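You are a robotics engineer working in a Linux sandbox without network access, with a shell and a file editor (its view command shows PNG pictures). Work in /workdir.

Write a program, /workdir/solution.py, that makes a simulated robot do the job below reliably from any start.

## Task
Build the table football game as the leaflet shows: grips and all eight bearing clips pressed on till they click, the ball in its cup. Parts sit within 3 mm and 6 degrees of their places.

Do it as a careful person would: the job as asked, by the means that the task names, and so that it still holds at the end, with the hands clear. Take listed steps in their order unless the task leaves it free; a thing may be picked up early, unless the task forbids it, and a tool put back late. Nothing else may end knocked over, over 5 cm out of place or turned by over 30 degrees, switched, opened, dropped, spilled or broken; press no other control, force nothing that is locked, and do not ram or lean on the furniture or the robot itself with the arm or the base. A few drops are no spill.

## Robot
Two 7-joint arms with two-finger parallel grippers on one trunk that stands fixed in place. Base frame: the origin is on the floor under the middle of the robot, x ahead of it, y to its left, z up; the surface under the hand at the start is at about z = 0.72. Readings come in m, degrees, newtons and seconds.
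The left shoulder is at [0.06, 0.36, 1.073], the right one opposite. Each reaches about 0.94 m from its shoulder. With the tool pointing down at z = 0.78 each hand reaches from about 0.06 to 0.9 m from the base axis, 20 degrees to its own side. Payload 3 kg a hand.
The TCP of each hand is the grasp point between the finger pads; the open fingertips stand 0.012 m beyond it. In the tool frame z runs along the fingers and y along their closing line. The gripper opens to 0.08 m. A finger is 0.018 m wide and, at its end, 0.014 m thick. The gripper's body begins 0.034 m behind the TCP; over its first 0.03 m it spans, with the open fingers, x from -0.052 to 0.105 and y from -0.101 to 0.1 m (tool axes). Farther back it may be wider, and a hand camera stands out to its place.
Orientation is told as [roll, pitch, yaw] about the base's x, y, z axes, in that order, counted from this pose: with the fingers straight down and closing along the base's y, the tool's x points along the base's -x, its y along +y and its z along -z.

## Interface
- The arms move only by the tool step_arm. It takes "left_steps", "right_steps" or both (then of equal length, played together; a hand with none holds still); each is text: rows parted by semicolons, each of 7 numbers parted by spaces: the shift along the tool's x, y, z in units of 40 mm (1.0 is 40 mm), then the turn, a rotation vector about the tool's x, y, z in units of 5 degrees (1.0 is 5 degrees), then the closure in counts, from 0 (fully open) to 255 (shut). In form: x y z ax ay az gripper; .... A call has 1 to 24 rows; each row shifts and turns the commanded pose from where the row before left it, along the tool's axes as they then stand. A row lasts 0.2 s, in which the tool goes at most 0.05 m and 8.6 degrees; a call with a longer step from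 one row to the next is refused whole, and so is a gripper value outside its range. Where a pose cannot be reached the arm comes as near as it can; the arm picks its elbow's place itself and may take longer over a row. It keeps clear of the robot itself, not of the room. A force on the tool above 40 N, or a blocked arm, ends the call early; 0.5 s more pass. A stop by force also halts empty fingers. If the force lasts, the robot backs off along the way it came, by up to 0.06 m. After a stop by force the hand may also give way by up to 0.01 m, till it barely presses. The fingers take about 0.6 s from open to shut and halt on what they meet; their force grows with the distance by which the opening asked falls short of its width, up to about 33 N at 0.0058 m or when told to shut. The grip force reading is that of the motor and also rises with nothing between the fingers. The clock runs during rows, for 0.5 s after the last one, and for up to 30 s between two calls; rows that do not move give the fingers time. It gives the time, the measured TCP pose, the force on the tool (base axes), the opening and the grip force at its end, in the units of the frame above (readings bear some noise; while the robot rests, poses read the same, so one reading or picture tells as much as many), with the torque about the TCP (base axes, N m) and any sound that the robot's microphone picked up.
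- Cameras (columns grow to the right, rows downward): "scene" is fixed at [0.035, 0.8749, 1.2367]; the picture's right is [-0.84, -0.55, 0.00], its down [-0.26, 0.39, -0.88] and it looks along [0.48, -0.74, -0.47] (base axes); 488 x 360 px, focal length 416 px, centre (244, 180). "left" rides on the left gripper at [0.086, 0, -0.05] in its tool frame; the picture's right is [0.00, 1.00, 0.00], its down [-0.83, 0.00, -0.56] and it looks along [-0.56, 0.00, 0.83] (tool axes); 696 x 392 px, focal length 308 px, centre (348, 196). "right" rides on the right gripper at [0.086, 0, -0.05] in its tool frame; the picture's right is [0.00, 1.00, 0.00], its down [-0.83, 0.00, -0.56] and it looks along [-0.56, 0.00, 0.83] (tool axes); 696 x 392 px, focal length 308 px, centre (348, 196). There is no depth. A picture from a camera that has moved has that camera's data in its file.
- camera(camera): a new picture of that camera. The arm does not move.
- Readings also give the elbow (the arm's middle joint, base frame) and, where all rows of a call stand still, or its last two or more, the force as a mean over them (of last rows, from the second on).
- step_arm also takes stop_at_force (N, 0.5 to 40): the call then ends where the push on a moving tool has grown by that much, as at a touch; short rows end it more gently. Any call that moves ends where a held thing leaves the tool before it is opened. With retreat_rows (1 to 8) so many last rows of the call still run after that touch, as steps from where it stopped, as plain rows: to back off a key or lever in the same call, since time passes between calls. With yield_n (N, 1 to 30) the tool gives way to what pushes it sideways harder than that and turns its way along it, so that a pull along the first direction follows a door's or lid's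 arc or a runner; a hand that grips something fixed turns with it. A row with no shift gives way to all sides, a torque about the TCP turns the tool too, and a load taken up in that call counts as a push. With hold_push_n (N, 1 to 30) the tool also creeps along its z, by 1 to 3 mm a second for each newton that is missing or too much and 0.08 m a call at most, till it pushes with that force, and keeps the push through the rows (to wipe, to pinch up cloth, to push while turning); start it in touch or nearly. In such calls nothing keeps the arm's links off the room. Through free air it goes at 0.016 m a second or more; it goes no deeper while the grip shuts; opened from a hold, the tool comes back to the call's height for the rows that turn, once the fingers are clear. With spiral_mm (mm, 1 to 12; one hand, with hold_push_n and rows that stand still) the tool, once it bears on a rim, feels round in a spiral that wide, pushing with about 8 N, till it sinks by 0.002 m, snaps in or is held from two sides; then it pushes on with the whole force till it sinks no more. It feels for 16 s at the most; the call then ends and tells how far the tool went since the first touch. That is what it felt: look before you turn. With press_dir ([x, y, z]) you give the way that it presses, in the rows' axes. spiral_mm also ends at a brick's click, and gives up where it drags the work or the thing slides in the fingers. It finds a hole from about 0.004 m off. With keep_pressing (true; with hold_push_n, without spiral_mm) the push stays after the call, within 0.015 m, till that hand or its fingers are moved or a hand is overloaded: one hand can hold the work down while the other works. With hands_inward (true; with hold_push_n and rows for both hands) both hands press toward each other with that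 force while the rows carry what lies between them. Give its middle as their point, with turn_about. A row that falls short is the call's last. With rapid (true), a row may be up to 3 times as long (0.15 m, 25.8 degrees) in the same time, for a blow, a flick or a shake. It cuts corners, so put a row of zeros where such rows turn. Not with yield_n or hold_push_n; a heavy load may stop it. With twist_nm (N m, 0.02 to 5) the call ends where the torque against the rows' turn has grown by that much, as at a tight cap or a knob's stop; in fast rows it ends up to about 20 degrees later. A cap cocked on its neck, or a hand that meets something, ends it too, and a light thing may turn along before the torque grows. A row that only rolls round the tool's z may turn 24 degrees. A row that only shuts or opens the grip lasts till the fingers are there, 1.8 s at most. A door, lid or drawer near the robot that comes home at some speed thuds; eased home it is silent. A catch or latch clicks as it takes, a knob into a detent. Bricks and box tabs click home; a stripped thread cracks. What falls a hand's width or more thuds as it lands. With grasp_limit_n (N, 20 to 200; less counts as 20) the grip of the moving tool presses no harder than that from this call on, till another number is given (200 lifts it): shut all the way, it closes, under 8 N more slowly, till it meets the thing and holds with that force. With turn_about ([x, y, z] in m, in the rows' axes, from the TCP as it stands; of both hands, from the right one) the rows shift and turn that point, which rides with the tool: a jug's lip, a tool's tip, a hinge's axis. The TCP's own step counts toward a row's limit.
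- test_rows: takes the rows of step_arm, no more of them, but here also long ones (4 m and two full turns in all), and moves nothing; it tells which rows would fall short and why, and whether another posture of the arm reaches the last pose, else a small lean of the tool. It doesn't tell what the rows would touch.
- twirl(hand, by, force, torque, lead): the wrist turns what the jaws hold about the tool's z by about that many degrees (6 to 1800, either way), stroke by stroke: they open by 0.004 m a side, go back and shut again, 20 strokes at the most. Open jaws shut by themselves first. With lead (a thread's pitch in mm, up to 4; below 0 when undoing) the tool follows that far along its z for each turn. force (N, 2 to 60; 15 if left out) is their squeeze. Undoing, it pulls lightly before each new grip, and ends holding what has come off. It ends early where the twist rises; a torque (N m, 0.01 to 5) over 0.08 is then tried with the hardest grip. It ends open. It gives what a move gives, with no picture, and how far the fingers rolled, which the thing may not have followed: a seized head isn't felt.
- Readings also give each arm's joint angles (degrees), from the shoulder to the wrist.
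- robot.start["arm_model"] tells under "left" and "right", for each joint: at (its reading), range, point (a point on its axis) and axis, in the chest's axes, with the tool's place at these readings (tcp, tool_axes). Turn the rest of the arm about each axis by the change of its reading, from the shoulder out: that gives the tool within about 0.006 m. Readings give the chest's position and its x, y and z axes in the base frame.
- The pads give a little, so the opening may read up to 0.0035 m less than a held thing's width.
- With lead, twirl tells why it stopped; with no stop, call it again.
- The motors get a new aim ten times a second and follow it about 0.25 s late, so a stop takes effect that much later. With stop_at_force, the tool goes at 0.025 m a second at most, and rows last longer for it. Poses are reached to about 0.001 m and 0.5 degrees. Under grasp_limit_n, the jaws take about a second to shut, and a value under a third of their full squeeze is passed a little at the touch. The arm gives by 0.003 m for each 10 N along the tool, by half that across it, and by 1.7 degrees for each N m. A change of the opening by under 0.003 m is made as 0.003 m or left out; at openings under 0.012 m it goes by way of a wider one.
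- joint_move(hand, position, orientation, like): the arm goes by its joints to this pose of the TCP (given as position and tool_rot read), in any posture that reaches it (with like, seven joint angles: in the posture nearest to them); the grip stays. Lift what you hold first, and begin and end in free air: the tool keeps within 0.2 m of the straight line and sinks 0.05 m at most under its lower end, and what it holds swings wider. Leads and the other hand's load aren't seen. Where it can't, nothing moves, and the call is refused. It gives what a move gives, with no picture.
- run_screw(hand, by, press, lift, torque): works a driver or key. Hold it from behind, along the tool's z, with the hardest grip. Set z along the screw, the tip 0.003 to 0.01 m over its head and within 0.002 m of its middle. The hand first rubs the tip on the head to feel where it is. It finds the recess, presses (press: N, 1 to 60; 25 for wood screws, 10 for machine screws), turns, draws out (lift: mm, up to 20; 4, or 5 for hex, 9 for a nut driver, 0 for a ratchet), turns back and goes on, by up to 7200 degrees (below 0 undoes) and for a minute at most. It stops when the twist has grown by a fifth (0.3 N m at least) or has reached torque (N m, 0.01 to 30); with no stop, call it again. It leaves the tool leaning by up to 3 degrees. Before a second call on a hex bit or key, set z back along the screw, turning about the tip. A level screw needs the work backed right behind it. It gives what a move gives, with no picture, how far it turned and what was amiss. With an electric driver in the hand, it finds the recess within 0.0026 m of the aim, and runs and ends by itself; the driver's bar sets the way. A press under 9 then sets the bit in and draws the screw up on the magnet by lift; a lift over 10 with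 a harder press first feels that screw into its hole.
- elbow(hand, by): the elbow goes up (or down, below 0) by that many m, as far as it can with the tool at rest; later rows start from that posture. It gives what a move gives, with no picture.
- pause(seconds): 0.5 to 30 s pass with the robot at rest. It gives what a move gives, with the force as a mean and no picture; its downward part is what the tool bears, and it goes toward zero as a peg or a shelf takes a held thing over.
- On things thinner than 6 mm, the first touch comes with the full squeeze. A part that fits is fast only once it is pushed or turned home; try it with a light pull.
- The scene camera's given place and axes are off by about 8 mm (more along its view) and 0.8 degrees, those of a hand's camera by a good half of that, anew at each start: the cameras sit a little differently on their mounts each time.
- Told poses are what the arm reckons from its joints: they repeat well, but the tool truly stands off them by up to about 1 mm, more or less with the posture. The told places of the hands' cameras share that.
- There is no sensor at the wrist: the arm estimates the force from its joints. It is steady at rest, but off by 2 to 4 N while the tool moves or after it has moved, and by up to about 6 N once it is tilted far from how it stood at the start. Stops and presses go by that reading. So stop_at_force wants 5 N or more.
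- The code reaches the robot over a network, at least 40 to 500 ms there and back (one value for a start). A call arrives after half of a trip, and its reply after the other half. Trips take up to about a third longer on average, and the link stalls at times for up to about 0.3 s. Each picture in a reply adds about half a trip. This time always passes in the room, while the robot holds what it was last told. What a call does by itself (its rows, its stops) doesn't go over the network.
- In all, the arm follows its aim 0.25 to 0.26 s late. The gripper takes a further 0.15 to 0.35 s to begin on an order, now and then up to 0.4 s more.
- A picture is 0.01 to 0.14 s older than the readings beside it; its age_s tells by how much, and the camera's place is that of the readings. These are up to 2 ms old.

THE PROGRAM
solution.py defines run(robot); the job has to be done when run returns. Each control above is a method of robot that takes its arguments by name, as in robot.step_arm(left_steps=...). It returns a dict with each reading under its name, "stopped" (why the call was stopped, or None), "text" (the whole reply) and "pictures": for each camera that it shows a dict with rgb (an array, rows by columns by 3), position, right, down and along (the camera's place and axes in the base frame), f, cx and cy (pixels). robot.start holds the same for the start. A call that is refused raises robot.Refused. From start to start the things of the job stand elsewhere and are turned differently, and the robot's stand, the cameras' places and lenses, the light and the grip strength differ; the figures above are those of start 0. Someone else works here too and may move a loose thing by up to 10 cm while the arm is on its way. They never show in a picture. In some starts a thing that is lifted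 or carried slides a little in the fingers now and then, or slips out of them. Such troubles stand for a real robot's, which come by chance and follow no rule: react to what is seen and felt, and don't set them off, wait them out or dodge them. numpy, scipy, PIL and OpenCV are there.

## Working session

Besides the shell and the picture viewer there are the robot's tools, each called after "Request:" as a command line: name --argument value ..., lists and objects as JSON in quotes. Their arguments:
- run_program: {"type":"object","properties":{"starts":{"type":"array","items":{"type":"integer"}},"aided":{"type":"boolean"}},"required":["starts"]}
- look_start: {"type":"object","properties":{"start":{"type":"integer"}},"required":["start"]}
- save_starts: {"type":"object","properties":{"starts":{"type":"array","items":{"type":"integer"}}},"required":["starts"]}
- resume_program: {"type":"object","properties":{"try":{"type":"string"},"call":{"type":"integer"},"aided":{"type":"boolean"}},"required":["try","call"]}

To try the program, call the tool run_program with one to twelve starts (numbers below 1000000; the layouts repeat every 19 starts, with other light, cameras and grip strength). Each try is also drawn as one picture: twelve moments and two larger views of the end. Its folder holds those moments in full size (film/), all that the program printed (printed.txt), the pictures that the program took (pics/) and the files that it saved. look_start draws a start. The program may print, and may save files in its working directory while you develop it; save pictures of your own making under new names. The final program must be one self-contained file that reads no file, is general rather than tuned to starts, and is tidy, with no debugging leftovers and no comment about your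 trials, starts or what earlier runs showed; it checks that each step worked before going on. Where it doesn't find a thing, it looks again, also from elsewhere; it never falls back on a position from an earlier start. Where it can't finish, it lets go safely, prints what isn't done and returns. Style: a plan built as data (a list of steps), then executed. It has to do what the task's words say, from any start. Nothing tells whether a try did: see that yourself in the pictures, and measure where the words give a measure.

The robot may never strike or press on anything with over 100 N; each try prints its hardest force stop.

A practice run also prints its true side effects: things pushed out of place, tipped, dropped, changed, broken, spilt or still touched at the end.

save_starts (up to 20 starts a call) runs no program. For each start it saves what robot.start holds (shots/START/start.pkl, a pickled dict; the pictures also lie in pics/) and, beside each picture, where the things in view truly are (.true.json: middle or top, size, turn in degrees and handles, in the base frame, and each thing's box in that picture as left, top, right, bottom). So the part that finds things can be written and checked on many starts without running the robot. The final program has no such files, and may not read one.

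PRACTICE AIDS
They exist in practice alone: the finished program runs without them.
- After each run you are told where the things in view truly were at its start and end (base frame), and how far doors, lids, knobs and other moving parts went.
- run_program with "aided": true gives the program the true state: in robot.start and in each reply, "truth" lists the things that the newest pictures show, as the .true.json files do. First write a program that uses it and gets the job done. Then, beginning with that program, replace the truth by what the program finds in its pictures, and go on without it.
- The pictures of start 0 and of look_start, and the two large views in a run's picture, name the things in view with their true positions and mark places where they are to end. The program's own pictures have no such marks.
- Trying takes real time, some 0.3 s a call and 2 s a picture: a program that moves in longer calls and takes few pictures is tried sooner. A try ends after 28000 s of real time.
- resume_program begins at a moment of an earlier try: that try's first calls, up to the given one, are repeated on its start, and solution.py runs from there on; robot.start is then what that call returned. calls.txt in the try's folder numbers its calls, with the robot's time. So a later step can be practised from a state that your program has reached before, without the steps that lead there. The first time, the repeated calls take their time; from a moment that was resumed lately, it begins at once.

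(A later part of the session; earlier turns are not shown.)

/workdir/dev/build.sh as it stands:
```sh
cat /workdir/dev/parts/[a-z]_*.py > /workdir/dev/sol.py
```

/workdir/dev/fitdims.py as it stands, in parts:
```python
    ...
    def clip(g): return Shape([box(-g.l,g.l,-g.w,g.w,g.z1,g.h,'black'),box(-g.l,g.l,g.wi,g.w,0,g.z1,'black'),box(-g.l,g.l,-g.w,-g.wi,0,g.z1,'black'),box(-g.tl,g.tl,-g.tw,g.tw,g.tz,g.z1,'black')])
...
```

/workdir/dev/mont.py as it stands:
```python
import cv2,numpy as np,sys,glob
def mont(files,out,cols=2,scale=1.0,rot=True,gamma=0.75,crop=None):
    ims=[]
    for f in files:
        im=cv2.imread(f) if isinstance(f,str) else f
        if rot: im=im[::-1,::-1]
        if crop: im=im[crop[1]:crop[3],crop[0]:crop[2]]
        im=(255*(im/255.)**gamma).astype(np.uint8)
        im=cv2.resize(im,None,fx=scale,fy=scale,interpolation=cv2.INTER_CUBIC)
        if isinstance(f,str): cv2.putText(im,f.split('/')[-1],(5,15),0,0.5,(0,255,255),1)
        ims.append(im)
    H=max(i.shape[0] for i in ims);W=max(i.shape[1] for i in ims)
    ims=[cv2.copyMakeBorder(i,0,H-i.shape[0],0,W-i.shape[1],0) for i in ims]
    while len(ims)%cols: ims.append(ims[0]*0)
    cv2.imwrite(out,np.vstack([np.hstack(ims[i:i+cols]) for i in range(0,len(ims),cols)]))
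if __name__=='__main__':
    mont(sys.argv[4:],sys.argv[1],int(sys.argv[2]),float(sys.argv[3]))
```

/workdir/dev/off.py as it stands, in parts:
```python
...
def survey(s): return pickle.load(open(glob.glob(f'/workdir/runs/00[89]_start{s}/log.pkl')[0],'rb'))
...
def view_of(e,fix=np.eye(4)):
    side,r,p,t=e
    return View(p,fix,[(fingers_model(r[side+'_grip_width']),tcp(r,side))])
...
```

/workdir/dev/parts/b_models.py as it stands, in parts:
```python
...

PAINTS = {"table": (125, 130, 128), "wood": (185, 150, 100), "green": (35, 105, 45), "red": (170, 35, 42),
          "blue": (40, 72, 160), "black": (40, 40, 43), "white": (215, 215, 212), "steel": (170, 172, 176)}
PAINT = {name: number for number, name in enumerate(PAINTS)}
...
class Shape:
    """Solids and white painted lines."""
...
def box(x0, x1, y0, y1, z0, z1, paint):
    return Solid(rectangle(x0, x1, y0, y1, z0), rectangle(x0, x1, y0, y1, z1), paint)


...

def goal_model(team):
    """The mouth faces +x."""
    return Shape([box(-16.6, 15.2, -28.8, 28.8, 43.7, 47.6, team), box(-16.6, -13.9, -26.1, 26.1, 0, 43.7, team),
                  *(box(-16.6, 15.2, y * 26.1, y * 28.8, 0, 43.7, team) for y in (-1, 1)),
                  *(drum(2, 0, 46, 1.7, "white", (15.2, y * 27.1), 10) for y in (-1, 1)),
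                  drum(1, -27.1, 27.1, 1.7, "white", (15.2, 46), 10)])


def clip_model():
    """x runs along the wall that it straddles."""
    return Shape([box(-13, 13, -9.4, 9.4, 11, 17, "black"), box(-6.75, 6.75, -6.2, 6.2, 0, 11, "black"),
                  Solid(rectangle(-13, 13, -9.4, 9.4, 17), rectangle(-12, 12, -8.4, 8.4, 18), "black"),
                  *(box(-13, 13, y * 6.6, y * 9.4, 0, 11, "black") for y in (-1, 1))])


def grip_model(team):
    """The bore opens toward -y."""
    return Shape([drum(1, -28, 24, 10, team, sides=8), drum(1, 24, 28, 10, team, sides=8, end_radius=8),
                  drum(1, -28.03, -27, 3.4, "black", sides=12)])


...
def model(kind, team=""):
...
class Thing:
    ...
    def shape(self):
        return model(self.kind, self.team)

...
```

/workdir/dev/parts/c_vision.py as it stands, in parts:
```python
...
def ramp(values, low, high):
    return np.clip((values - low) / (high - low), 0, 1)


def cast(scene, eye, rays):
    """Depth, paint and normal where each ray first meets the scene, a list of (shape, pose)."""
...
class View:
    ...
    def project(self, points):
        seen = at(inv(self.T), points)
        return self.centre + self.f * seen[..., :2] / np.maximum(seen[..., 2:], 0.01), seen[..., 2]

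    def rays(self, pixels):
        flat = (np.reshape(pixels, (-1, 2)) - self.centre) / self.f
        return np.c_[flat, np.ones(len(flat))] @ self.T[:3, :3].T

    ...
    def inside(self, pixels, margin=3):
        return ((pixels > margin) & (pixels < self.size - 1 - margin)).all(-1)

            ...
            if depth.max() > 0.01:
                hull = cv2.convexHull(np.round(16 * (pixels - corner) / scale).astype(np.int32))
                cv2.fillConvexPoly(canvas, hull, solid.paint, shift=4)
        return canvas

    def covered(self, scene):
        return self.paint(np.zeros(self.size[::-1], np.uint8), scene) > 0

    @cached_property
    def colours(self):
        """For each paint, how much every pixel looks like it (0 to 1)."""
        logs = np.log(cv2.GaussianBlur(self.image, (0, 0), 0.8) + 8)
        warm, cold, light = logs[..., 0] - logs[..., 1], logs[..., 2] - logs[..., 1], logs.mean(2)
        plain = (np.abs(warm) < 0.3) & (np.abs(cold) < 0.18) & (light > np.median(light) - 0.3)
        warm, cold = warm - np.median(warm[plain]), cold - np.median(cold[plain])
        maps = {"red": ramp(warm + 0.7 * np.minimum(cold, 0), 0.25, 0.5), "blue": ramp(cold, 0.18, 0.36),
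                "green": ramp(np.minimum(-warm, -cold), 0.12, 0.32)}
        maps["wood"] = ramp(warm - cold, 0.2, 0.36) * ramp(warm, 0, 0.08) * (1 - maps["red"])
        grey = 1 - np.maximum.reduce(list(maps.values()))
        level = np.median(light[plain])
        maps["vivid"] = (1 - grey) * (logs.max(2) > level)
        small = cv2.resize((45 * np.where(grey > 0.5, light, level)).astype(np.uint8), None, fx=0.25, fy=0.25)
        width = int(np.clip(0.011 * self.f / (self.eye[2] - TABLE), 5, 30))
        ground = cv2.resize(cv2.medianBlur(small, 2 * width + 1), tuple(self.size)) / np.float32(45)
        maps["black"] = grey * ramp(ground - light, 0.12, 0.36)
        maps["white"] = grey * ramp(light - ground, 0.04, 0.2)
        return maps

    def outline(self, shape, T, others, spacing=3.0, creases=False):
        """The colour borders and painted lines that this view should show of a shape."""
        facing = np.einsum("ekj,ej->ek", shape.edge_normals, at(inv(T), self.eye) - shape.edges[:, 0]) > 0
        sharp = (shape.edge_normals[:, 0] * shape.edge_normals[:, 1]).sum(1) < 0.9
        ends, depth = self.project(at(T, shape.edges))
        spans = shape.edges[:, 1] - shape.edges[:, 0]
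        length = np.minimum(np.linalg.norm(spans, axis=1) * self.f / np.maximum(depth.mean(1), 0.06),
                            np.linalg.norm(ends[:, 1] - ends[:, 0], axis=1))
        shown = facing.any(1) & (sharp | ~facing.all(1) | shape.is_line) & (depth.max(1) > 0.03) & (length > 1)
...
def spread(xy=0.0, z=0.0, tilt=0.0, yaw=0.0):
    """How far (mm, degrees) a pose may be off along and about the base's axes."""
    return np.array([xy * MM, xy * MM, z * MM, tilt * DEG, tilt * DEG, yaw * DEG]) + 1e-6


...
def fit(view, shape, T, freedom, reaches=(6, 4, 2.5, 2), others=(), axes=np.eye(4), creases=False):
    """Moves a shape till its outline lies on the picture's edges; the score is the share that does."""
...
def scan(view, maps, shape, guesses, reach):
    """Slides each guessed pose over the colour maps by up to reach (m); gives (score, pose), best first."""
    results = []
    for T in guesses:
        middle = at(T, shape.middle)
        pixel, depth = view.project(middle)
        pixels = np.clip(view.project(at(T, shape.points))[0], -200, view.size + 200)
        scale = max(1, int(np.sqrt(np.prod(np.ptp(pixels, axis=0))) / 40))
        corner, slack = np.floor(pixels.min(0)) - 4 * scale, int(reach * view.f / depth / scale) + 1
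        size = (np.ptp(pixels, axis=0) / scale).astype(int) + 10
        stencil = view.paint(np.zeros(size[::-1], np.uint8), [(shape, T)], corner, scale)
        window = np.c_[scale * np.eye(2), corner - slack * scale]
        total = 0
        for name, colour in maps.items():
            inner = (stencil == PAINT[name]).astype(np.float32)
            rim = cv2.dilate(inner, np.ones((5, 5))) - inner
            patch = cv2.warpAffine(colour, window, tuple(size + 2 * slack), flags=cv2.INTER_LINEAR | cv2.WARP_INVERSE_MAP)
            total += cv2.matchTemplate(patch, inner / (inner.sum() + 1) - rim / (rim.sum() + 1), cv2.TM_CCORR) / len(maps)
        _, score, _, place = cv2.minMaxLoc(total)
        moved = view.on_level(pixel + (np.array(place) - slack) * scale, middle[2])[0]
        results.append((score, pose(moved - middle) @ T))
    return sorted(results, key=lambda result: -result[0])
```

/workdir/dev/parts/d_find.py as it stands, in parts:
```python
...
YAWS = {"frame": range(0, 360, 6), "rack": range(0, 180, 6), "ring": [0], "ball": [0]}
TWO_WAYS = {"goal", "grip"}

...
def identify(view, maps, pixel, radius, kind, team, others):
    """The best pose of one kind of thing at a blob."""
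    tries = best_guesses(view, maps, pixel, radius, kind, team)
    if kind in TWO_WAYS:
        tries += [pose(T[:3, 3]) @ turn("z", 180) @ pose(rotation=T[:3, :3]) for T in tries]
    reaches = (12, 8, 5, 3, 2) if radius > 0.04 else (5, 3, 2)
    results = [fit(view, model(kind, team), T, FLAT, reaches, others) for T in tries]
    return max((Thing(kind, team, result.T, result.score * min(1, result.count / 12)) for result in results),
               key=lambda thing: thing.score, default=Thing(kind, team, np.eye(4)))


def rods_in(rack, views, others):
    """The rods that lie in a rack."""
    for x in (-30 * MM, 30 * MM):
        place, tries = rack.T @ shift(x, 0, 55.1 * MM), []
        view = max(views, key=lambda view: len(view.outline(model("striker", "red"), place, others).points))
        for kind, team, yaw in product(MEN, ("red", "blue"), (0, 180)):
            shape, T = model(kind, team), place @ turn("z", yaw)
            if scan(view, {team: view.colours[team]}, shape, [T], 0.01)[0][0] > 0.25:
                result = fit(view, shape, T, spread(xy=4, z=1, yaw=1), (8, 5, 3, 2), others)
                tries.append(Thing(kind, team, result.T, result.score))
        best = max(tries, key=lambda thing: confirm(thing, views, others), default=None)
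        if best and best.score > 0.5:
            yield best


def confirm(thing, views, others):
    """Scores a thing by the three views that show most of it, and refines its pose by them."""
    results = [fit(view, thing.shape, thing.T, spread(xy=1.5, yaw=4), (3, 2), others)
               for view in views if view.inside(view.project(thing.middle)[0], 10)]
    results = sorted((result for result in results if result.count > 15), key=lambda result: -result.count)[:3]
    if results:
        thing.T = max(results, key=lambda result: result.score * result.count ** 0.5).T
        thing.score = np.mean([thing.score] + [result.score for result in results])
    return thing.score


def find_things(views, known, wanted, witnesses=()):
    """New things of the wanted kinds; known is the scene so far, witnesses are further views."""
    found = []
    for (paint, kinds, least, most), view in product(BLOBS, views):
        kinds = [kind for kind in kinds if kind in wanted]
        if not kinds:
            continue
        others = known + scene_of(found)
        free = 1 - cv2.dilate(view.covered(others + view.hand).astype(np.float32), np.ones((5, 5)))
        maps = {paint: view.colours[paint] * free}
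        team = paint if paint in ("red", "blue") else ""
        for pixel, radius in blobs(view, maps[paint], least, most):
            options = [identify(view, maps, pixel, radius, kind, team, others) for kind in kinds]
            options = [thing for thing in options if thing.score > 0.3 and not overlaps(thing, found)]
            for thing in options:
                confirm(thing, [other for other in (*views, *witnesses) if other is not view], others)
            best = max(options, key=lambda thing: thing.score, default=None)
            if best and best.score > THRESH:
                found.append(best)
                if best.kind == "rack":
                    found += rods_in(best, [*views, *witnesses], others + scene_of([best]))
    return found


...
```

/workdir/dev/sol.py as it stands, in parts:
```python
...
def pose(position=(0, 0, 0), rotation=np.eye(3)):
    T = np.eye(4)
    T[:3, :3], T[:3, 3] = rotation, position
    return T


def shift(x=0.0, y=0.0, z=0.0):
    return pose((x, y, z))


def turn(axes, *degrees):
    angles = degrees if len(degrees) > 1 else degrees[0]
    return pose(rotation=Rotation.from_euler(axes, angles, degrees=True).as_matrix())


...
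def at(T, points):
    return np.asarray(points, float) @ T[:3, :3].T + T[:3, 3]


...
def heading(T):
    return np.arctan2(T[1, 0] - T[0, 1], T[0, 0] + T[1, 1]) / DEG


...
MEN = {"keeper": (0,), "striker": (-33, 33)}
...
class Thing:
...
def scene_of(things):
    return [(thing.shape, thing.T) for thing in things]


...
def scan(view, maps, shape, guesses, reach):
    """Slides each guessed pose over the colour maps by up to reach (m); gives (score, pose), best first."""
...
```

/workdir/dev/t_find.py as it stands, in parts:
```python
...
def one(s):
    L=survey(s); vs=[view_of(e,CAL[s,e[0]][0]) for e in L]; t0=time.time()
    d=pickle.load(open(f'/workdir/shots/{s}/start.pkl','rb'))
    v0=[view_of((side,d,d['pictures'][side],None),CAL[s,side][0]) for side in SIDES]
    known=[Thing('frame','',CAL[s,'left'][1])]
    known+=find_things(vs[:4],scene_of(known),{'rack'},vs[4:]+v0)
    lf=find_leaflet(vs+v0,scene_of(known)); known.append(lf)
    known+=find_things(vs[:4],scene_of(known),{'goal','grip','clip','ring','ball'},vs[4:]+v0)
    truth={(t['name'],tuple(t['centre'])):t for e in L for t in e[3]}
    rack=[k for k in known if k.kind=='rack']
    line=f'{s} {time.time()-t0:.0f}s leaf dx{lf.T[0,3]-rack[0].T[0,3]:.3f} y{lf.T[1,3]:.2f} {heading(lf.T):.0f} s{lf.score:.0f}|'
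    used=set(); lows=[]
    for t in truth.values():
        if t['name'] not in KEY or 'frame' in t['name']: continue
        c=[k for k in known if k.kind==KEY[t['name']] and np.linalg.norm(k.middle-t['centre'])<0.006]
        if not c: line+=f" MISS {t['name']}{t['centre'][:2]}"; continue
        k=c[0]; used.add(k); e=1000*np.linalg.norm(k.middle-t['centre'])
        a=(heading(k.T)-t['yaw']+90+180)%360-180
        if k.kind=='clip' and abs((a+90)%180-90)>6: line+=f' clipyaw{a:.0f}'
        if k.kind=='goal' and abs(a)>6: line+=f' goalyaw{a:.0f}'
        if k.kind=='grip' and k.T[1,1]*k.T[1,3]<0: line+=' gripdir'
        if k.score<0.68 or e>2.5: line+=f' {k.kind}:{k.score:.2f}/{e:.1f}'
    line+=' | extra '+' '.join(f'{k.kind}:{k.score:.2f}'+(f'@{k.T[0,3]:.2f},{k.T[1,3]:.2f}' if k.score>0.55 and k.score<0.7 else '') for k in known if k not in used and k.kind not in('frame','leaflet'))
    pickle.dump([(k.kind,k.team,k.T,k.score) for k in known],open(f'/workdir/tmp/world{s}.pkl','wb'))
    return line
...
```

View /workdir/tmp/a.png

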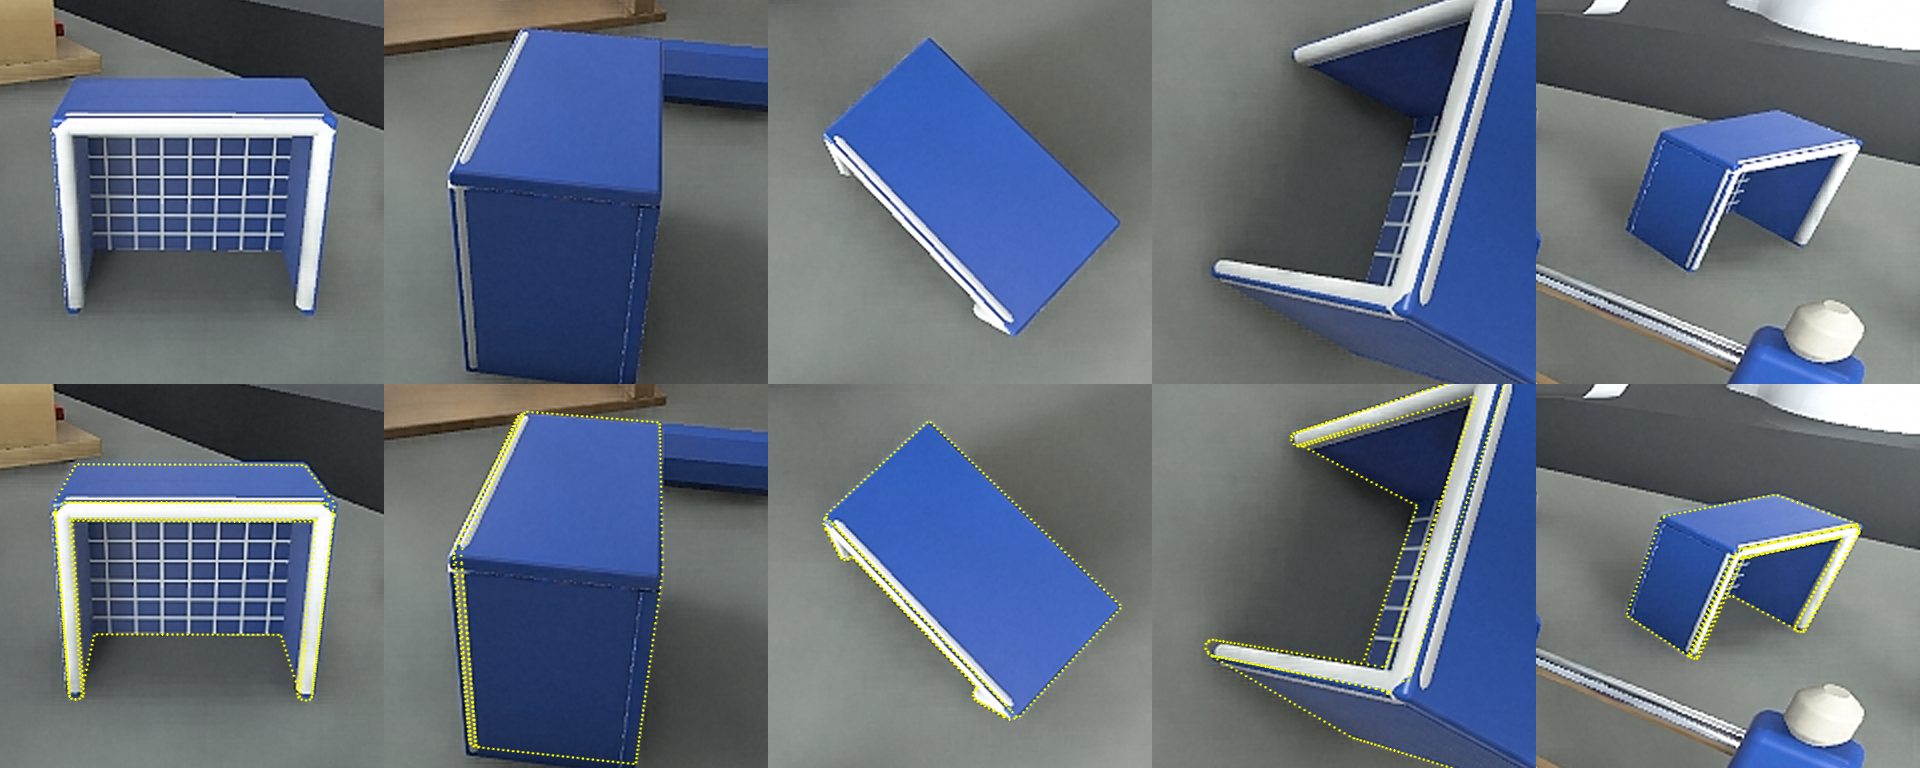

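```bash
cd /workdir; python - <<'E'
p='dev/parts/b_models.py'; s=open(p).read()
old=s[s.index("def goal_model"):s.index("def clip_model")]
new='''def goal_model(team):
    """The mouth faces +x."""
    return Shape([box(-16.5, 12.7, -28.8, 28.8, 44, 47.6, team), box(-16.5, -13.7, -26.1, 26.1, 0, 44, team),
                  *(box(-16.5, 12.7, y * 26.1, y * 28.8, 0, 44, team) for y in (-1, 1)),
                  *(box(12.7, 16.5, y * 25, y * 28.8, 0, 44, "shiny") for y in (-1, 1)),
                  box(12.7, 16.5, -28.8, 28.8, 44, 47.6, "shiny")])


'''
s=s.replace(old,new).replace('"steel"','"shiny"').replace('PAINTS = {','# The edges of what is "shiny" (steel, goal posts) are not used for fitting.\nPAINTS = {')
open(p,'w').write(s)
p='dev/parts/c_vision.py'; s=open(p).read()
s=s.replace('"steel"','"shiny"')
s=s.replace('''    def outline(self''','''    @cached_property
    def slopes(self):
        """Which way the picture changes at each pixel; about of unit length on a sharp edge."""
        light = cv2.GaussianBlur(np.log(self.image + 8).mean(2), (0, 0), 0.8)
        slopes = np.dstack([cv2.Sobel(light, -1, *order) / 8 for order in ((1, 0), (0, 1))])
        return slopes / (cv2.dilate(np.linalg.norm(slopes, axis=2), np.ones((3, 3))) + 0.025)[..., None]

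    def outline(self''')
old=s[s.index("        _, score, _, place"):s.index("        moved = view.on_level")]
new='''        if len(shape.solids) < 8:
            edges = view.outline(shape, T, [], max(2, np.ptp(pixels, axis=0).max() / 16), creases=True)
            steps = np.mgrid[-slack:slack + 1, -slack:slack + 1].reshape(2, -1).T[:, ::-1] * scale
            if len(edges.points):
                there = (edges.pixels + steps[:, None]).astype(np.float32)
                slopes = cv2.remap(view.slopes, there, None, cv2.INTER_LINEAR)
                total = 0.5 * total + (np.einsum("snk,nk->sn", slopes, edges.normals) ** 2).mean(1).reshape(total.shape)
        _, score, _, place = cv2.minMaxLoc(total)
'''
s=s.replace(old,new)
s=s.rstrip()+'''


def likeness(view, shape, T, others):
    """How many more pixels and edges speak for this pose than for the shape turned end for end."""
    pixels = view.project(at(T, np.vstack([shape.points, shape.points * [-1, -1, 1]])))[0]
    low, high = np.clip([pixels.min(0), pixels.max(0)], 0, view.size - 1).astype(int)
    grid = np.mgrid[low[0]:high[0], low[1]:high[1]].reshape(2, -1).T
    light = np.log(view.image[grid[:, 1], grid[:, 0]] + 8)
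    sizes = []
    for way in (T, T @ turn("z", 180)):
        depth, paints, _ = cast([(shape, way)], view.eye, view.rays(grid))
        sizes.append(np.where(depth < cast([*others, *view.hand], view.eye, view.rays(grid))[0], paints, 0))
    differ, evidence = sizes[0] != sizes[1], 0.0
    for paint in np.unique(sizes[0][~differ]):
        if paint not in (PAINT["table"], PAINT["shiny"]):
            usual = np.median(light[(sizes[0] == paint) & ~differ], axis=0)
            off = light[differ] - usual
            alike = 1 - 2 * ramp(np.ptp(off, axis=1) + 0.35 * np.abs(off.mean(1)), 0.2, 0.6)
            evidence += alike @ ((sizes[0][differ] == paint) * 1.0 - (sizes[1][differ] == paint))
    return evidence


'''
open(p,'w').write(s)
E
sh dev/build.sh
cat > tmp/a.py <<'E'
import sys; sys.path.insert(0,'/workdir/dev')
from off import *
CAL=pickle.load(open('/workdir/tmp/cal.pkl','rb'))
for s in range(0,19,2):
    L=survey(s); vs=[view_of(e,CAL[s,e[0]][0]) for e in L]
    known=[(model('frame'),CAL[s,'left'][1])]
    truth={(t['name'],tuple(t['centre'])):t for e in L for t in e[3]}
    line=f'{s}'
    for t in truth.values():
        x,y,z=t['centre']; team='blue' if y>0.03 else 'red'
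        if 'goal' in t['name']: sh=model('goal',t['name'].split()[0]); T=shift(x,y,.72)@turn('z',t['yaw']-90)
        elif 'keeper' in t['name']: sh=model('keeper',team); T=shift(x,y,.7751)@turn('z',0 if y>0 else 180)@shift(y=-.013)
        elif 'grip' in t['name']:
            W=pickle.load(open(f'tmp/world{s}.pkl','rb')); c=[w for w in W if w[0]=='grip' and np.linalg.norm(w[2][:2,3]-[x,y])<0.006]
            if not c: continue
            T=c[0][2]; sh=model('grip',c[0][1])
            if T[1,1]*y<0: T=T@turn('z',180)
        else: continue
        ev=[]
        for v in vs:
            if not v.inside(v.project(T[:3,3])[0],10): continue
            r=fit(v,sh,T,spread(1.5,yaw=3),(3,2),known)
            if r.count>15 and r.score>0.5: ev.append(likeness(v,sh,r.T,known))
        line+=f" | {t['name'].split()[-1 if 'keeper' not in t['name'] else 0]} "+','.join('%.0f'%e for e in ev)
    print(line)
E
python tmp/a.py
```

```text
0 | keeper 62,110,30,54,55 | goal 117,412,-112,-140,227,-1309,39,215,342 | keeper 45,50,31,31,76,69 | goal 470,-515,-643,-688,-343,-171 | grip 2,41,29,12,6 | grip 8,19,15,8,-1,18 | grip -1,13,30,12,-1,16 | grip 3,11,38,7
2 | keeper 41,39,45,70,53,0 | goal 758,-163,179,-52 | keeper 24,64,0,13,0,45 | goal -557,-601,820,1066,564,812,373,1258,663 | grip 7,19,14,11,17,26 | grip -0,10,27,-2,26,10 | grip 1,5,9,55,4,4,6 | grip 1,11,30,20,2,14,-7
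4 | keeper 57,77,45,65,48 | goal -5,160,744,746,1101,733,1339,409 | keeper 18,59,50,31,55,51 | goal 99,1099,1273,1096 | grip 10,28,27,24,16,32,38 | grip 2,7,16,2,20,39,36 | grip -6,15,47,10,16,10 | grip -2,19,40,13,15,12
6 | keeper 18,61,49,56,21 | goal 221,-268,-560,-206,-965,14 | keeper 35,0,21 | goal 234,1,286,184,348,525,138,-150,1288 | grip 8,36,12,42,32 | grip -1,-1,18,39,-4,10 | grip -3,3,10,44,9,6
8 | keeper 10,64,62 | goal 772,122,-184,-266,-119 | keeper 66,1,49 | goal -179,-677,902,1634,624,843 | grip 3,4,13,27,21 | grip 2,8,9,46,10 | grip -14,-8,40,11,11 | grip -2,10,6
10 | keeper 34,50,58,74,52,0 | goal 96,1167,992,1269,1123,1347,1340 | keeper 11,75,48,45 | goal 1073,282,-451,83 | grip 3,22,5,13,31,13 | grip 5,11,24,5,31,21 | grip -4,11,40,6,11,8 | grip -5,-15,5
12 | keeper 34,80,53,67,28,9 | goal -194,29,202,239,-371,-276,-248,-471,-869,-23 | keeper 86,127,0,32,0,53 | goal -321,235,-70,616,175,-79 | grip 8,5,11,26,40,25 | grip 4,8,25,33 | grip -3,11,29,-9,13,7,23 | grip -4,-19,-12,26
14 | keeper 47,61,70,47,0 | goal 511,706,-19,-767,134,26,596,-516 | keeper 69,26,0,65 | goal 1064,1979,-180,-251,-352,-362,-372 | grip 6,6,-4,25,44,-9 | grip 13,14,3,19 | grip 2,1,41,11,-0,18 | grip 4,21,30,34,16,36
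16 | keeper 24,49,40,28,45 | goal 672,990,1003 | keeper 19,24,0,10,2,65 | goal -172,1058,1229,1934,1038,859 | grip 1,4,29,6,6,23,2 | grip 0,7,-6,40,-18 | grip -1,17,8,31,-10,2,15,-11,-5 | grip -5,11,39,9,11
18 | keeper 34,62,52,11 | goal 344,-78,456,1349,1000 | keeper 36,23 | goal 317,163,-56,-511,-170,-2061 | grip 2,26,3,9,45,26 | grip 2,7,9 | grip 1,2,44 | grip 1,37,11
```

```bash
cd /workdir; python - <<'E'
p='dev/parts/c_vision.py'; s=open(p).read()
old=s[s.index("def likeness"):]
new='''def likeness(view, shape, T, others):
    """How many more pixels speak for this pose than for the shape turned end for end."""
    pixels = view.project(at(T, np.vstack([shape.points, shape.points * [-1, -1, 1]])))[0]
    low, high = np.clip([pixels.min(0), pixels.max(0)], 0, view.size - 1).astype(int)
    grid = np.mgrid[low[0]:high[0], low[1]:high[1]].reshape(2, -1).T
    rays, evidence = view.rays(grid), 0.0
    hidden_from = cast([*others, *view.hand], view.eye, rays)[0]
    for sign, way in ((1, T), (-1, T @ turn("z", 180))):
        depth, paints, _ = cast([(shape, way)], view.eye, rays)
        for name in ("red", "blue", "black"):
            u, v = grid[(paints == PAINT[name]) & (depth < hidden_from)].T
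            evidence += sign * (2 * view.colours[name][v, u] - 1).sum()
    return evidence


'''
s=s.replace(old,new); open(p,'w').write(s)
E
sh dev/build.sh; python tmp/a.py
```

```text
0 | keeper 84,160,46,64,40 | goal 374,439,425,264,488,2594,575,619,303 | keeper 66,126,35,44,63,27 | goal 471,675,640,1085,543,342 | grip 10,15,2,-17,-18 | grip 30,19,9,20,8,-18 | grip 16,-1,8,-23,-2,-11 | grip 2,-1,22,25
2 | keeper 77,106,34,61,29,11 | goal 763,206,591,237 | keeper 48,76,-0,39,0,49 | goal 790,1164,811,1165,599,797,393,1246,710 | grip 18,16,14,19,18,-17 | grip 9,11,22,9,11,-13 | grip 18,23,-7,22,-33,5,-11 | grip 22,-18,8,-28,-2,-29,-14
4 | keeper 86,126,20,59,25 | goal 449,321,768,807,1093,735,1332,475 | keeper 40,100,32,30,48,40 | goal 562,1070,1257,1071 | grip 17,11,6,12,11,19,22 | grip 12,35,20,-7,19,24,-8 | grip 11,-22,-2,-44,-1,-5 | grip 6,2,-8,-19,2,-22
6 | keeper 45,78,41,52,9 | goal 300,507,1098,1401,1728,153 | keeper 60,0,37 | goal 227,674,351,604,676,562,159,476,1322 | grip 17,10,-10,11,12 | grip 12,13,5,11,-23,-21 | grip 5,10,-6,17,-26,-28
8 | keeper 48,106,74 | goal 818,261,546,1109,587 | keeper 85,30,68 | goal 644,1099,931,1618,608,845 | grip 17,15,-3,5,5 | grip 12,32,-19,18,-13 | grip 25,13,-2,-33,-33 | grip 6,-3,-33
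10 | keeper 80,119,23,62,31,10 | goal 529,1145,982,1291,1093,1403,1328 | keeper 50,97,64,51 | goal 1067,340,1168,498 | grip 3,7,-21,14,13,-24 | grip 13,-17,0,-4,19,-0 | grip 22,4,5,-42,-2,-27 | grip 4,-26,-20
12 | keeper 84,159,32,54,40,5 | goal 712,688,567,228,914,907,1166,924,1827,609 | keeper 87,130,-0,38,0,78 | goal 782,543,1002,764,528,250 | grip 12,3,-22,10,18,-5 | grip 15,8,10,23 | grip 9,-3,0,-31,6,-15,0 | grip -0,-17,-7,14
14 | keeper 36,91,57,22,11 | goal 530,703,154,748,594,72,808,572 | keeper 83,29,0,57 | goal 1088,1923,446,259,240,241,282 | grip 3,6,-12,13,21,-23 | grip -6,-3,-20,-3 | grip 25,47,17,-10,-23,20 | grip 42,75,9,11,1,16
16 | keeper 79,109,44,54,24 | goal 670,925,966 | keeper 24,114,0,37,0,39 | goal 658,911,1221,1875,1039,867 | grip 13,30,17,-2,3,-2,-20 | grip -0,5,-5,1,-8 | grip 18,63,-24,9,-34,-10,-16,-18,-5 | grip 6,-13,14,-37,-21
18 | keeper 33,85,43,17 | goal 408,411,444,1279,1097 | keeper 72,30 | goal 313,439,303,167,377,1856 | grip 42,57,-38,23,34,3 | grip 5,5,-10 | grip 2,5,15 | grip 2,13,-2
```

```bash
cd /workdir; python - <<'E'
p='dev/parts/c_vision.py'; s=open(p).read()
s=s.replace('''        maps["white"] =''','''        hollow = ramp(cv2.morphologyEx(logs.max(2), cv2.MORPH_BLACKHAT, np.ones((width | 1, width | 1))), 0.25, 0.55)
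        maps["hollow"] = hollow
        maps["white"] =''')
s=s.replace('''        for name in ("red", "blue", "black"):
            u, v = grid[(paints == PAINT[name]) & (depth < hidden_from)].T
            evidence += sign * (2 * view.colours[name][v, u] - 1).sum()''','''        for name, weight in (("red", 1), ("blue", 1), ("black", 1), ("hollow", 3)):
            u, v = grid[(paints == PAINT[name]) & (depth < hidden_from)].T
            evidence += sign * (weight * (2 * view.colours[name][v, u] - 1) + (name == "hollow")).sum()''')
open(p,'w').write(s)
p='dev/parts/b_models.py'; s=open(p).read()
s=s.replace('"shiny": (170, 172, 176)}','"shiny": (170, 172, 176),\n          "hollow": (15, 15, 15)}').replace('3.4, "black", sides=12','3.4, "hollow", sides=12')
open(p,'w').write(s)
E
sh dev/build.sh; python tmp/a.py | sed 's/| keeper[^|]*//g; s/| goal[^|]*//g'
```

```text
0 | grip 11,45,9,25,-5 | grip 35,5,9,9,-6,19 | grip 20,30,17,83,-12,53 | grip 2,51,79,16
2 | grip 21,15,14,9,20,98 | grip 9,13,9,-2,8,56 | grip 19,30,47,37,66,-7,48 | grip 26,18,75,105,10,33,8
4 | grip 20,-1,40,30,-3,5,36 | grip 14,40,35,14,8,38,65 | grip 13,40,82,68,44,52 | grip 6,39,92,85,45,31
6 | grip 21,-0,-8,34,57 | grip 14,14,30,78,22,47 | grip 5,10,46,19,68,46
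8 | grip 20,15,-3,25,26 | grip 14,37,33,58,70 | grip 29,13,22,73,47 | grip 6,-4,36
10 | grip 3,-3,-26,2,1,57 | grip 15,-24,-14,2,36,-25 | grip 26,28,-1,68,-20,47 | grip 4,-14,78
12 | grip 12,-13,44,6,51,89 | grip 16,-10,26,9 | grip 10,10,59,34,-6,45,16 | grip -1,-39,23,-4
14 | grip 2,6,31,2,42,51 | grip -9,-13,-21,16 | grip 31,55,82,64,33,12 | grip 49,90,21,-14,60,33
16 | grip 15,36,7,17,-9,-4,30 | grip -2,5,-26,72,-28 | grip 22,73,36,28,57,8,12,-29,29 | grip 6,57,38,51,-37
18 | grip 47,67,12,7,18,93 | grip 5,5,-26 | grip 2,5,-6 | grip 2,30,12
```

```bash
cd /workdir; python - <<'E'
p='dev/parts/d_find.py'; s=open(p).read()
s=s.replace('''    if kind in TWO_WAYS:
        tries += [pose(T[:3, 3]) @ turn("z", 180) @ pose(rotation=T[:3, :3]) for T in tries]
''','''    if tries and kind in TWO_WAYS and likeness(view, model(kind, team), tries[0], others) < 0:
        tries.append(tries[0] @ turn("z", 180))
''')
s=s.replace('TWO_WAYS = {"goal", "grip"}','TWO_WAYS = {"goal", "grip", *MEN}')
old=s[s.index("def confirm"):s.index("def find_things")]
new='''def confirm(thing, views, others):
    """Refines a thing's pose, turns it the right way round and scores it, by the views that show it best."""
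    views = [view for view in views if view.inside(view.project(thing.middle)[0], 10)]
    fits = [(view, fit(view, thing.shape, thing.T, spread(xy=2, yaw=4), (4, 3, 2), others)) for view in views]
    if thing.kind in TWO_WAYS and sum(likeness(view, thing.shape, result.T, others)
                                      for view, result in fits if result.score > 0.45) < 0:
        fits = [(view, fit(view, thing.shape, result.T @ turn("z", 180), spread(xy=2, yaw=4), (3, 2), others))
                for view, result in fits]
    results = sorted((result for _, result in fits), key=lambda result: -result.score * result.count ** 0.5)
    results = [result for result in results if result.count > 15][:4]
    if results:
        thing.T, thing.score = results[0].T, np.mean([result.score for result in results])
    return thing.score


'''
s=s.replace(old,new)
s=s.replace("confirm(thing, [other for other in (*views, *witnesses) if other is not view], others)","confirm(thing, [*views, *witnesses], others)")
s=s.replace('''        for kind, team, yaw in product(MEN, ("red", "blue"), (0, 180)):
            shape, T = model(kind, team), place @ turn("z", yaw)
            if scan(view, {team: view.colours[team]}, shape, [T], 0.01)[0][0] > 0.25:
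                result = fit(view, shape, T, spread(xy=4, z=1, yaw=1), (8, 5, 3, 2), others)
                tries.append(Thing(kind, team, result.T, result.score))
''','''        for kind, team in product(MEN, ("red", "blue")):
            score, T = scan(view, {name: view.colours[name] for name in (team, "black")}, model(kind, team), [place], 0.015)[0]
            if score > 0.35:
                tries.append(Thing(kind, team, fit(view, model(kind, team), T, spread(xy=3, yaw=1), others=others).T))
''')
open(p,'w').write(s)
E
sh dev/build.sh; OMP_NUM_THREADS=1 python dev/t_find.py
```

```text
0 16s leaf dx0.136 y0.08 0 s129| MISS keeper rod[0.6, 0.358] gripdir | extra rack:0.68@0.57,-0.32 rack:0.69@0.57,0.35 clip:0.91 clip:0.90 ring:0.90 clip:0.90 clip:0.66@0.73,0.84 ball:0.50 ball:0.48 ball:0.47
1 17s leaf dx0.141 y0.01 -6 s98| MISS striker rod[0.7, -0.438] gripdir gripdir grip:0.87/3.2 grip:0.89/3.6 | extra rack:0.66@0.67,-0.42 rack:0.67@0.67,0.24 grip:0.64@0.44,0.60 clip:0.86 ring:0.85 clip:0.85 clip:0.87 clip:0.57@0.67,0.83 ring:0.59@0.73,0.63
2 23s leaf dx0.135 y0.02 -2 s105| gripdir | extra rack:0.68@0.67,-0.37 rack:0.63@0.67,0.30 grip:0.55@0.59,-0.85 grip:0.60@0.74,-0.83 goal:0.47 grip:0.46 clip:0.92 clip:0.56@0.40,0.83 ring:0.89 clip:0.89 clip:0.86 ring:0.54 clip:0.84
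3 17s leaf dx0.131 y-0.08 1 s101| MISS striker rod[0.64, 0.258] goal:0.86/3.5 | extra rack:0.71 rack:0.69@0.67,0.24 grip:0.63@0.44,0.60 clip:0.46 clip:0.73 ring:0.91 clip:0.85 clip:0.72 clip:0.51 clip:0.46 clip:0.72 ball:0.49
4 18s leaf dx0.133 y-0.02 -2 s95| MISS keeper rod[0.59, -0.338] goal:0.66/1.1 ball:0.66/0.7 | extra rack:0.70 rack:0.71 grip:0.48 clip:0.47 clip:0.59@0.56,-0.33 clip:0.54 clip:0.52 clip:0.88 ring:0.86 clip:0.93 clip:0.86 clip:0.84 clip:0.66@0.77,0.84
5 18s leaf dx0.138 y-0.11 4 s90| MISS keeper rod[0.59, -0.388] MISS striker rod[0.59, 0.308] MISS blue goal[0.385, 0.413] gripdir | extra rack:0.69@0.62,-0.37 rack:0.67@0.62,0.30 goal:0.54 goal:0.59@0.68,-0.83 grip:0.47 grip:0.48 goal:0.58@0.38,0.42 clip:0.46 clip:0.52 ring:0.58@0.41,0.38 clip:0.88 clip:0.89 clip:0.88 clip:0.56@0.56,0.27 clip:0.56@0.68,0.81 clip:0.67@0.67,0.68 clip:0.47
6 21s leaf dx0.131 y0.10 3 s99| MISS keeper rod[0.75, 0.408] goalyaw180 goal:0.89/2.5 gripdir MISS bearing clip[0.493, -0.068] | extra rack:0.56@0.72,-0.28 rack:0.64@0.72,0.40 grip:0.46 goal:0.82 ring:0.50 clip:0.48 ring:0.49 ring:0.52 clip:0.56@0.91,-0.85 clip:0.51 clip:0.86 ring:0.87 clip:0.84 clip:0.89 clip:0.45 clip:0.55
7 20s leaf dx0.114 y0.10 -6 s103| keeper:0.74/2.7 MISS striker rod[0.69, 0.408] | extra rack:0.59@0.72,-0.27 rack:0.60@0.72,0.40 grip:0.48 goal:0.71 ring:0.56@0.58,-0.86 ring:0.52 clip:0.56@0.91,-0.85 ring:0.55@1.07,-0.90 clip:0.90 ring:0.85 clip:0.88 clip:0.86 clip:0.46 clip:0.94 ball:0.52 ball:0.58@1.09,-0.91
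8 17s leaf dx0.162 y-0.04 -1 s91| MISS keeper rod[0.69, -0.338] MISS striker rod[0.75, -0.338] MISS striker rod[0.69, 0.358] | extra rack:0.65@0.72,-0.32 rack:0.58@0.72,0.35 grip:0.55 grip:0.62@0.49,0.71 grip:0.51 grip:0.60@0.78,-0.87 clip:0.49 clip:0.50 clip:0.50 clip:0.49 clip:0.72 ring:0.88 clip:0.81 clip:0.81 clip:0.48 clip:0.88
9 18s leaf dx0.127 y0.02 -6 s79| MISS keeper rod[0.74, -0.288] MISS striker rod[0.8, -0.288] keeper:0.67/1.5 gripdir | extra rack:0.59@0.77,-0.27 rack:0.52 grip:0.58@0.84,-0.73 goal:0.58@0.84,-0.82 clip:0.56@0.92,-0.89 clip:0.52 clip:0.53 clip:0.49 ring:0.46 ring:0.84 clip:0.90 clip:0.85 clip:0.86 clip:0.45 clip:0.46 clip:0.50 ball:0.58@0.95,-0.87
10 16s leaf dx0.143 y-0.06 0 s129| MISS striker rod[0.65, -0.388] MISS striker rod[0.59, 0.308] clip:0.57/2.2 clip:0.64/0.6 | extra rack:0.74 rack:0.71 goal:0.53 grip:0.59@0.68,-0.83 grip:0.48 ring:0.45 clip:0.89 ring:0.75 clip:0.67@0.43,0.45 clip:0.61@0.67,0.68
11 20s leaf dx0.105 y0.06 1 s113| gripdir | extra rack:0.73 rack:0.66@0.72,0.30 grip:0.60@0.79,-0.83 grip:0.56@0.58,-0.85 clip:0.54 clip:0.85 clip:0.55@0.45,0.83 clip:0.67@0.47,0.43 clip:0.90 ring:0.83 clip:0.58@0.78,0.68 ball:0.61@1.04,0.96
12 22s leaf dx0.137 y-0.01 2 s85| MISS bearing clip[0.43, -0.122] gripdir | extra rack:0.70 rack:0.69@0.57,0.34 grip:0.51 grip:0.58@0.63,-0.87 clip:0.49 clip:0.46 ring:0.47 clip:0.46 clip:0.90 ring:0.81 clip:0.91 clip:0.53
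13 22s leaf dx0.137 y0.04 2 s68| goal:0.92/4.5 gripdir MISS bearing clip[0.568, -0.148] grip:0.88/2.6 | extra rack:0.67@0.72,-0.32 rack:0.63@0.72,0.34 grip:0.53 grip:0.61@0.49,0.71 grip:0.54 grip:0.71 ring:0.48 ring:0.53 clip:0.61@0.91,-0.91 clip:0.49 clip:0.75 ring:0.75 clip:0.85 clip:0.88 clip:0.89
14 21s leaf dx0.129 y-0.10 -2 s111| goalyaw-179 goal:0.90/4.0 goal:0.86/2.9 gripdir gripdir clip:0.83/2.9 | extra rack:0.69@0.72,-0.42 rack:0.60@0.72,0.24 ring:0.45 clip:0.71 clip:0.83 ring:0.86 clip:0.88 clip:0.48 ball:0.52
15 19s leaf dx0.131 y-0.19 -1 s87| striker:0.81/2.6 grip:0.91/2.5 gripdir grip:0.91/2.9 clip:0.92/2.8 clip:0.88/3.6 | extra rack:0.69@0.57,-0.43 rack:0.68@0.57,0.24 clip:0.91 clip:0.90 ring:0.87 clip:0.55 clip:0.51 clip:0.49 clip:0.49 ball:0.57@0.87,0.91 ball:0.50
16 17s leaf dx0.161 y0.03 -3 s107| MISS keeper rod[0.59, -0.388] MISS keeper rod[0.65, 0.308] ball:0.67/1.0 gripdir gripdir clip:0.88/2.5 | extra rack:0.73 rack:0.66@0.62,0.30 goal:0.55 grip:0.52 grip:0.52 ring:0.57@0.78,-0.86 clip:0.91 ring:0.89 clip:0.83 clip:0.49 clip:0.50 clip:0.55 clip:0.49
17 23s leaf dx0.141 y0.04 2 s84| goalyaw180 goal:0.73/3.8 goal:0.51/3.8 grip:0.86/4.4 grip:0.88/4.2 clip:0.83/2.9 clip:0.88/3.3 ball:0.57/1.2 | extra rack:0.63@0.67,-0.33 rack:0.69@0.67,0.34 grip:0.48 grip:0.47 goal:0.46 grip:0.49 ring:0.48 ring:0.59@0.53,-0.85 ring:0.53 clip:0.50 clip:0.48 clip:0.85 ring:0.84 clip:0.93 clip:0.86 clip:0.56@0.72,0.84
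18 21s leaf dx0.142 y-0.04 0 s92| gripdir MISS bearing clip[0.644, -0.123] gripdir grip:0.87/2.6 | extra rack:0.71 rack:0.60@0.72,0.40 goal:0.50 grip:0.49 grip:0.56@0.57,0.78 grip:0.52 goal:0.63@0.78,-0.82 clip:0.57@0.64,-0.13 clip:0.51 clip:0.82 ring:0.86 clip:0.90 clip:0.86 clip:0.88 clip:0.62@0.87,0.89 ball:0.49 ball:0.56@0.89,-0.87
```

```bash
cd /workdir; python - <<'E'
p='dev/parts/c_vision.py'; s=open(p).read()
old=s[s.index("def likeness"):]
new='''def likeness(view, shape, T, others):
    """How many more of a shape's pixels have their colour than lack it; a dark hollow counts most."""
    pixels = view.project(at(T, shape.points))[0]
    low, high = np.clip([pixels.min(0), pixels.max(0) + 1], 0, view.size - 1).astype(int)
    grid = np.mgrid[low[0]:high[0], low[1]:high[1]].reshape(2, -1).T
    depth, paints, _ = cast([(shape, T)], view.eye, view.rays(grid))
    paints[depth > cast([*others, *view.hand], view.eye, view.rays(grid))[0]] = PAINT["table"]
    evidence = 0.0
    for name, right, wrong in (("red", 1, -1), ("blue", 1, -1), ("black", 1, -1), ("hollow", 6, -3)):
        u, v = grid[paints == PAINT[name]].T
        evidence += (wrong + (right - wrong) * view.colours[name][v, u]).sum()
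    return evidence


'''
s=s.replace(old,new); open(p,'w').write(s)
p='dev/parts/d_find.py'; s=open(p).read()
s=s.replace('''    if tries and kind in TWO_WAYS and likeness(view, model(kind, team), tries[0], others) < 0:
        tries.append(tries[0] @ turn("z", 180))
''','''    if kind in TWO_WAYS:
        tries += [T @ turn("z", 180) for T in tries[:1]]
''')
old=s[s.index("    views = [view for view in views if view.inside(view.project(thing.middle)"):s.index("    results = [result for result in results if result.count > 15]")]
new='''    views = [view for view in views if view.inside(view.project(thing.middle)[0], 10)]
    ways = [[fit(view, thing.shape, thing.T @ turn("z", yaw), spread(xy=2, yaw=4), (4, 3, 2), others) for view in views]
            for yaw in ((0, 180) if thing.kind in TWO_WAYS else (0,))]
    thing.lead = sum(likeness(view, thing.shape, one.T, others) - likeness(view, thing.shape, other.T, others)
                     for view, one, other in zip(views, ways[0], ways[-1]) if one is not other and max(one.score, other.score) > 0.5)
    results = sorted(ways[-1 if thing.lead < 0 else 0], key=lambda result: -result.score * result.count ** 0.5)
'''
s=s.replace(old,new)
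s=s.replace('''{name: view.colours[name] for name in (team, "black")}''','''{team: view.colours[team]}''').replace("if score > 0.35:","if score > 0.25:")
open(p,'w').write(s)
p='dev/t_find.py'; s=open(p).read()
s=s.replace("line+=' gripdir'","line+=f' gripdir{abs(k.lead):.0f}'").replace("f' goalyaw{a:.0f}'","f' goalyaw{a:.0f}/{abs(k.lead):.0f}'").replace("e>2.5","e>4").replace("k.kind not in('frame','leaflet')","k.kind not in('frame','leaflet','rack') and abs(k.T[1,3])<0.63 and (k.score<0.8 or k.kind not in ('clip','ring'))").replace("leaf dx{lf.T[0,3]-rack[0].T[0,3]:.3f} y{lf.T[1,3]:.2f} {heading(lf.T):.0f} s{lf.score:.0f}","clips{sum(k.kind==\"clip\" and k.score>0.65 and abs(k.T[1,3])<0.63 for k in known)}")
open(p,'w').write(s)
E
sh dev/build.sh; OMP_NUM_THREADS=1 python dev/t_find.py
```

```text
0 18s clips8| gripdir72 gripdir149 | extra ball:0.48 ball:0.47
1 19s clips8| MISS keeper rod[0.7, 0.258] gripdir101 gripdir88 | extra grip:0.64@0.44,0.60
2 26s clips8| gripdir29 | extra 
3 19s clips8| MISS striker rod[0.64, 0.258] gripdir47 | extra grip:0.60@0.44,0.60 clip:0.46 clip:0.73 clip:0.72 clip:0.72 ball:0.49
4 21s clips8| MISS keeper rod[0.59, -0.338] MISS keeper rod[0.65, 0.358] ball:0.66/0.7 gripdir104 | extra clip:0.47 clip:0.59@0.56,-0.33 clip:0.54 clip:0.52
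5 21s clips8| MISS keeper rod[0.59, -0.388] gripdir76 gripdir207 | extra clip:0.47 ring:0.59@0.41,0.38 clip:0.56@0.56,0.27
6 26s clips6| MISS keeper rod[0.75, 0.408] gripdir61 MISS bearing clip[0.493, -0.068] | extra clip:0.55
7 24s clips8| MISS striker rod[0.69, 0.408] gripdir84 gripdir67 | extra 
8 25s clips9| gripdir30 | extra clip:0.49 clip:0.72 clip:0.48
9 26s clips8| MISS striker rod[0.8, -0.288] keeper:0.67/1.5 gripdir27 | extra clip:0.45 clip:0.46
10 22s clips6| gripdir162 gripdir158 clip:0.57/2.2 clip:0.64/0.6 | extra ring:0.75 clip:0.67@0.43,0.45
11 22s clips8| gripdir157 | extra clip:0.67@0.47,0.43
12 26s clips7| gripdir158 MISS bearing clip[0.43, -0.122] gripdir175 | extra clip:0.49 clip:0.46 clip:0.53
13 24s clips8| goal:0.92/4.5 MISS bearing clip[0.568, -0.148] | extra clip:0.75 ring:0.75
14 22s clips8| MISS keeper rod[0.69, -0.438] gripdir101 | extra clip:0.71 clip:0.48
15 22s clips8| gripdir107 | extra clip:0.49 clip:0.49
16 19s clips7| ball:0.67/1.0 gripdir67 gripdir135 | extra clip:0.49 clip:0.50
17 23s clips8| goal:0.51/3.8 gripdir20 gripdir261 ball:0.57/1.2 | extra 
18 20s clips7| gripdir89 MISS bearing clip[0.644, -0.123] gripdir84 | extra clip:0.57@0.64,-0.13 ball:0.49
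```

```bash
cd /workdir; cat > tmp/a.py <<'E'
import sys; sys.path.insert(0,'/workdir/dev')
from off import *
CAL=pickle.load(open('/workdir/tmp/cal.pkl','rb'))
for s in (4,7):
    L=survey(s); vs=[view_of(e,CAL[s,e[0]][0]) for e in L]
    W=[Thing(*w) for w in pickle.load(open(f'tmp/world{s}.pkl','rb'))]
    known=[w for w in W if w.kind in('frame','rack')]
    for rack in known[1:]:
        for x in (-.03,.03):
            place=rack.T@shift(x,0,.0551); n=[len(v.outline(model('striker','red'),place,scene_of(known)).points) for v in vs]
            v=vs[int(np.argmax(n))]; line=f'{s} {place[:2,3]} {n}'
            for kind,team in product(MEN,('red','blue')):
                sc,T=scan(v,{team:v.colours[team]},model(kind,team),[place],0.015)[0]
                if sc>0.1:
                    th=Thing(kind,team,fit(v,model(kind,team),T,spread(xy=3,yaw=1),others=scene_of(known)).T)
                    line+=f' {kind}{team} {sc:.2f} {1000*(T-place)[:2,3]} {confirm(th,vs,scene_of(known)):.2f}'
            print(line)
E
python tmp/a.py
```

```text
4 [ 0.651 -0.326] [154, 157, 0, 0, 189, 30, 137, 26, 184, 0, 15, 23] keeperred 0.16 [ 3.468 15.413] 0.24 strikerred 0.52 [-0.005  1.186] 0.80
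4 [ 0.591 -0.327] [137, 129, 0, 0, 184, 38, 191, 30, 180, 0, 97, 0] keeperred 0.23 [-1.668  2.87 ] 0.81
4 [0.591 0.346] [0, 0, 138, 128, 127, 0, 54, 22, 144, 22, 184, 21] keeperblue 0.19 [-3.275 24.478] 0.33 strikerblue 0.32 [-1.702 -2.928] 0.78
4 [0.651 0.346] [0, 0, 143, 155, 144, 0, 0, 73, 154, 19, 137, 19] keeperblue 0.38 [ 1.116 -1.15 ] 0.80
7 [ 0.69  -0.274] [156, 157, 0, 0, 2, 145, 0, 0, 0, 0] keeperred 0.46 [1.239 1.33 ] 0.72
7 [ 0.75  -0.274] [48, 167, 0, 0, 0, 113, 0, 0, 0, 53] strikerred 0.45 [1.377 0.142] 0.74
7 [0.69  0.396] [0, 0, 173, 140, 0, 20, 20, 33, 183, 25] keeperblue 0.27 [  2.71  -23.739] 0.20 strikerblue 0.22 [ 0. -0.] 0.74
7 [0.75  0.395] [0, 0, 30, 162, 0, 0, 70, 27, 142, 15] keeperblue 0.42 [1.375 0.032] 0.70
```

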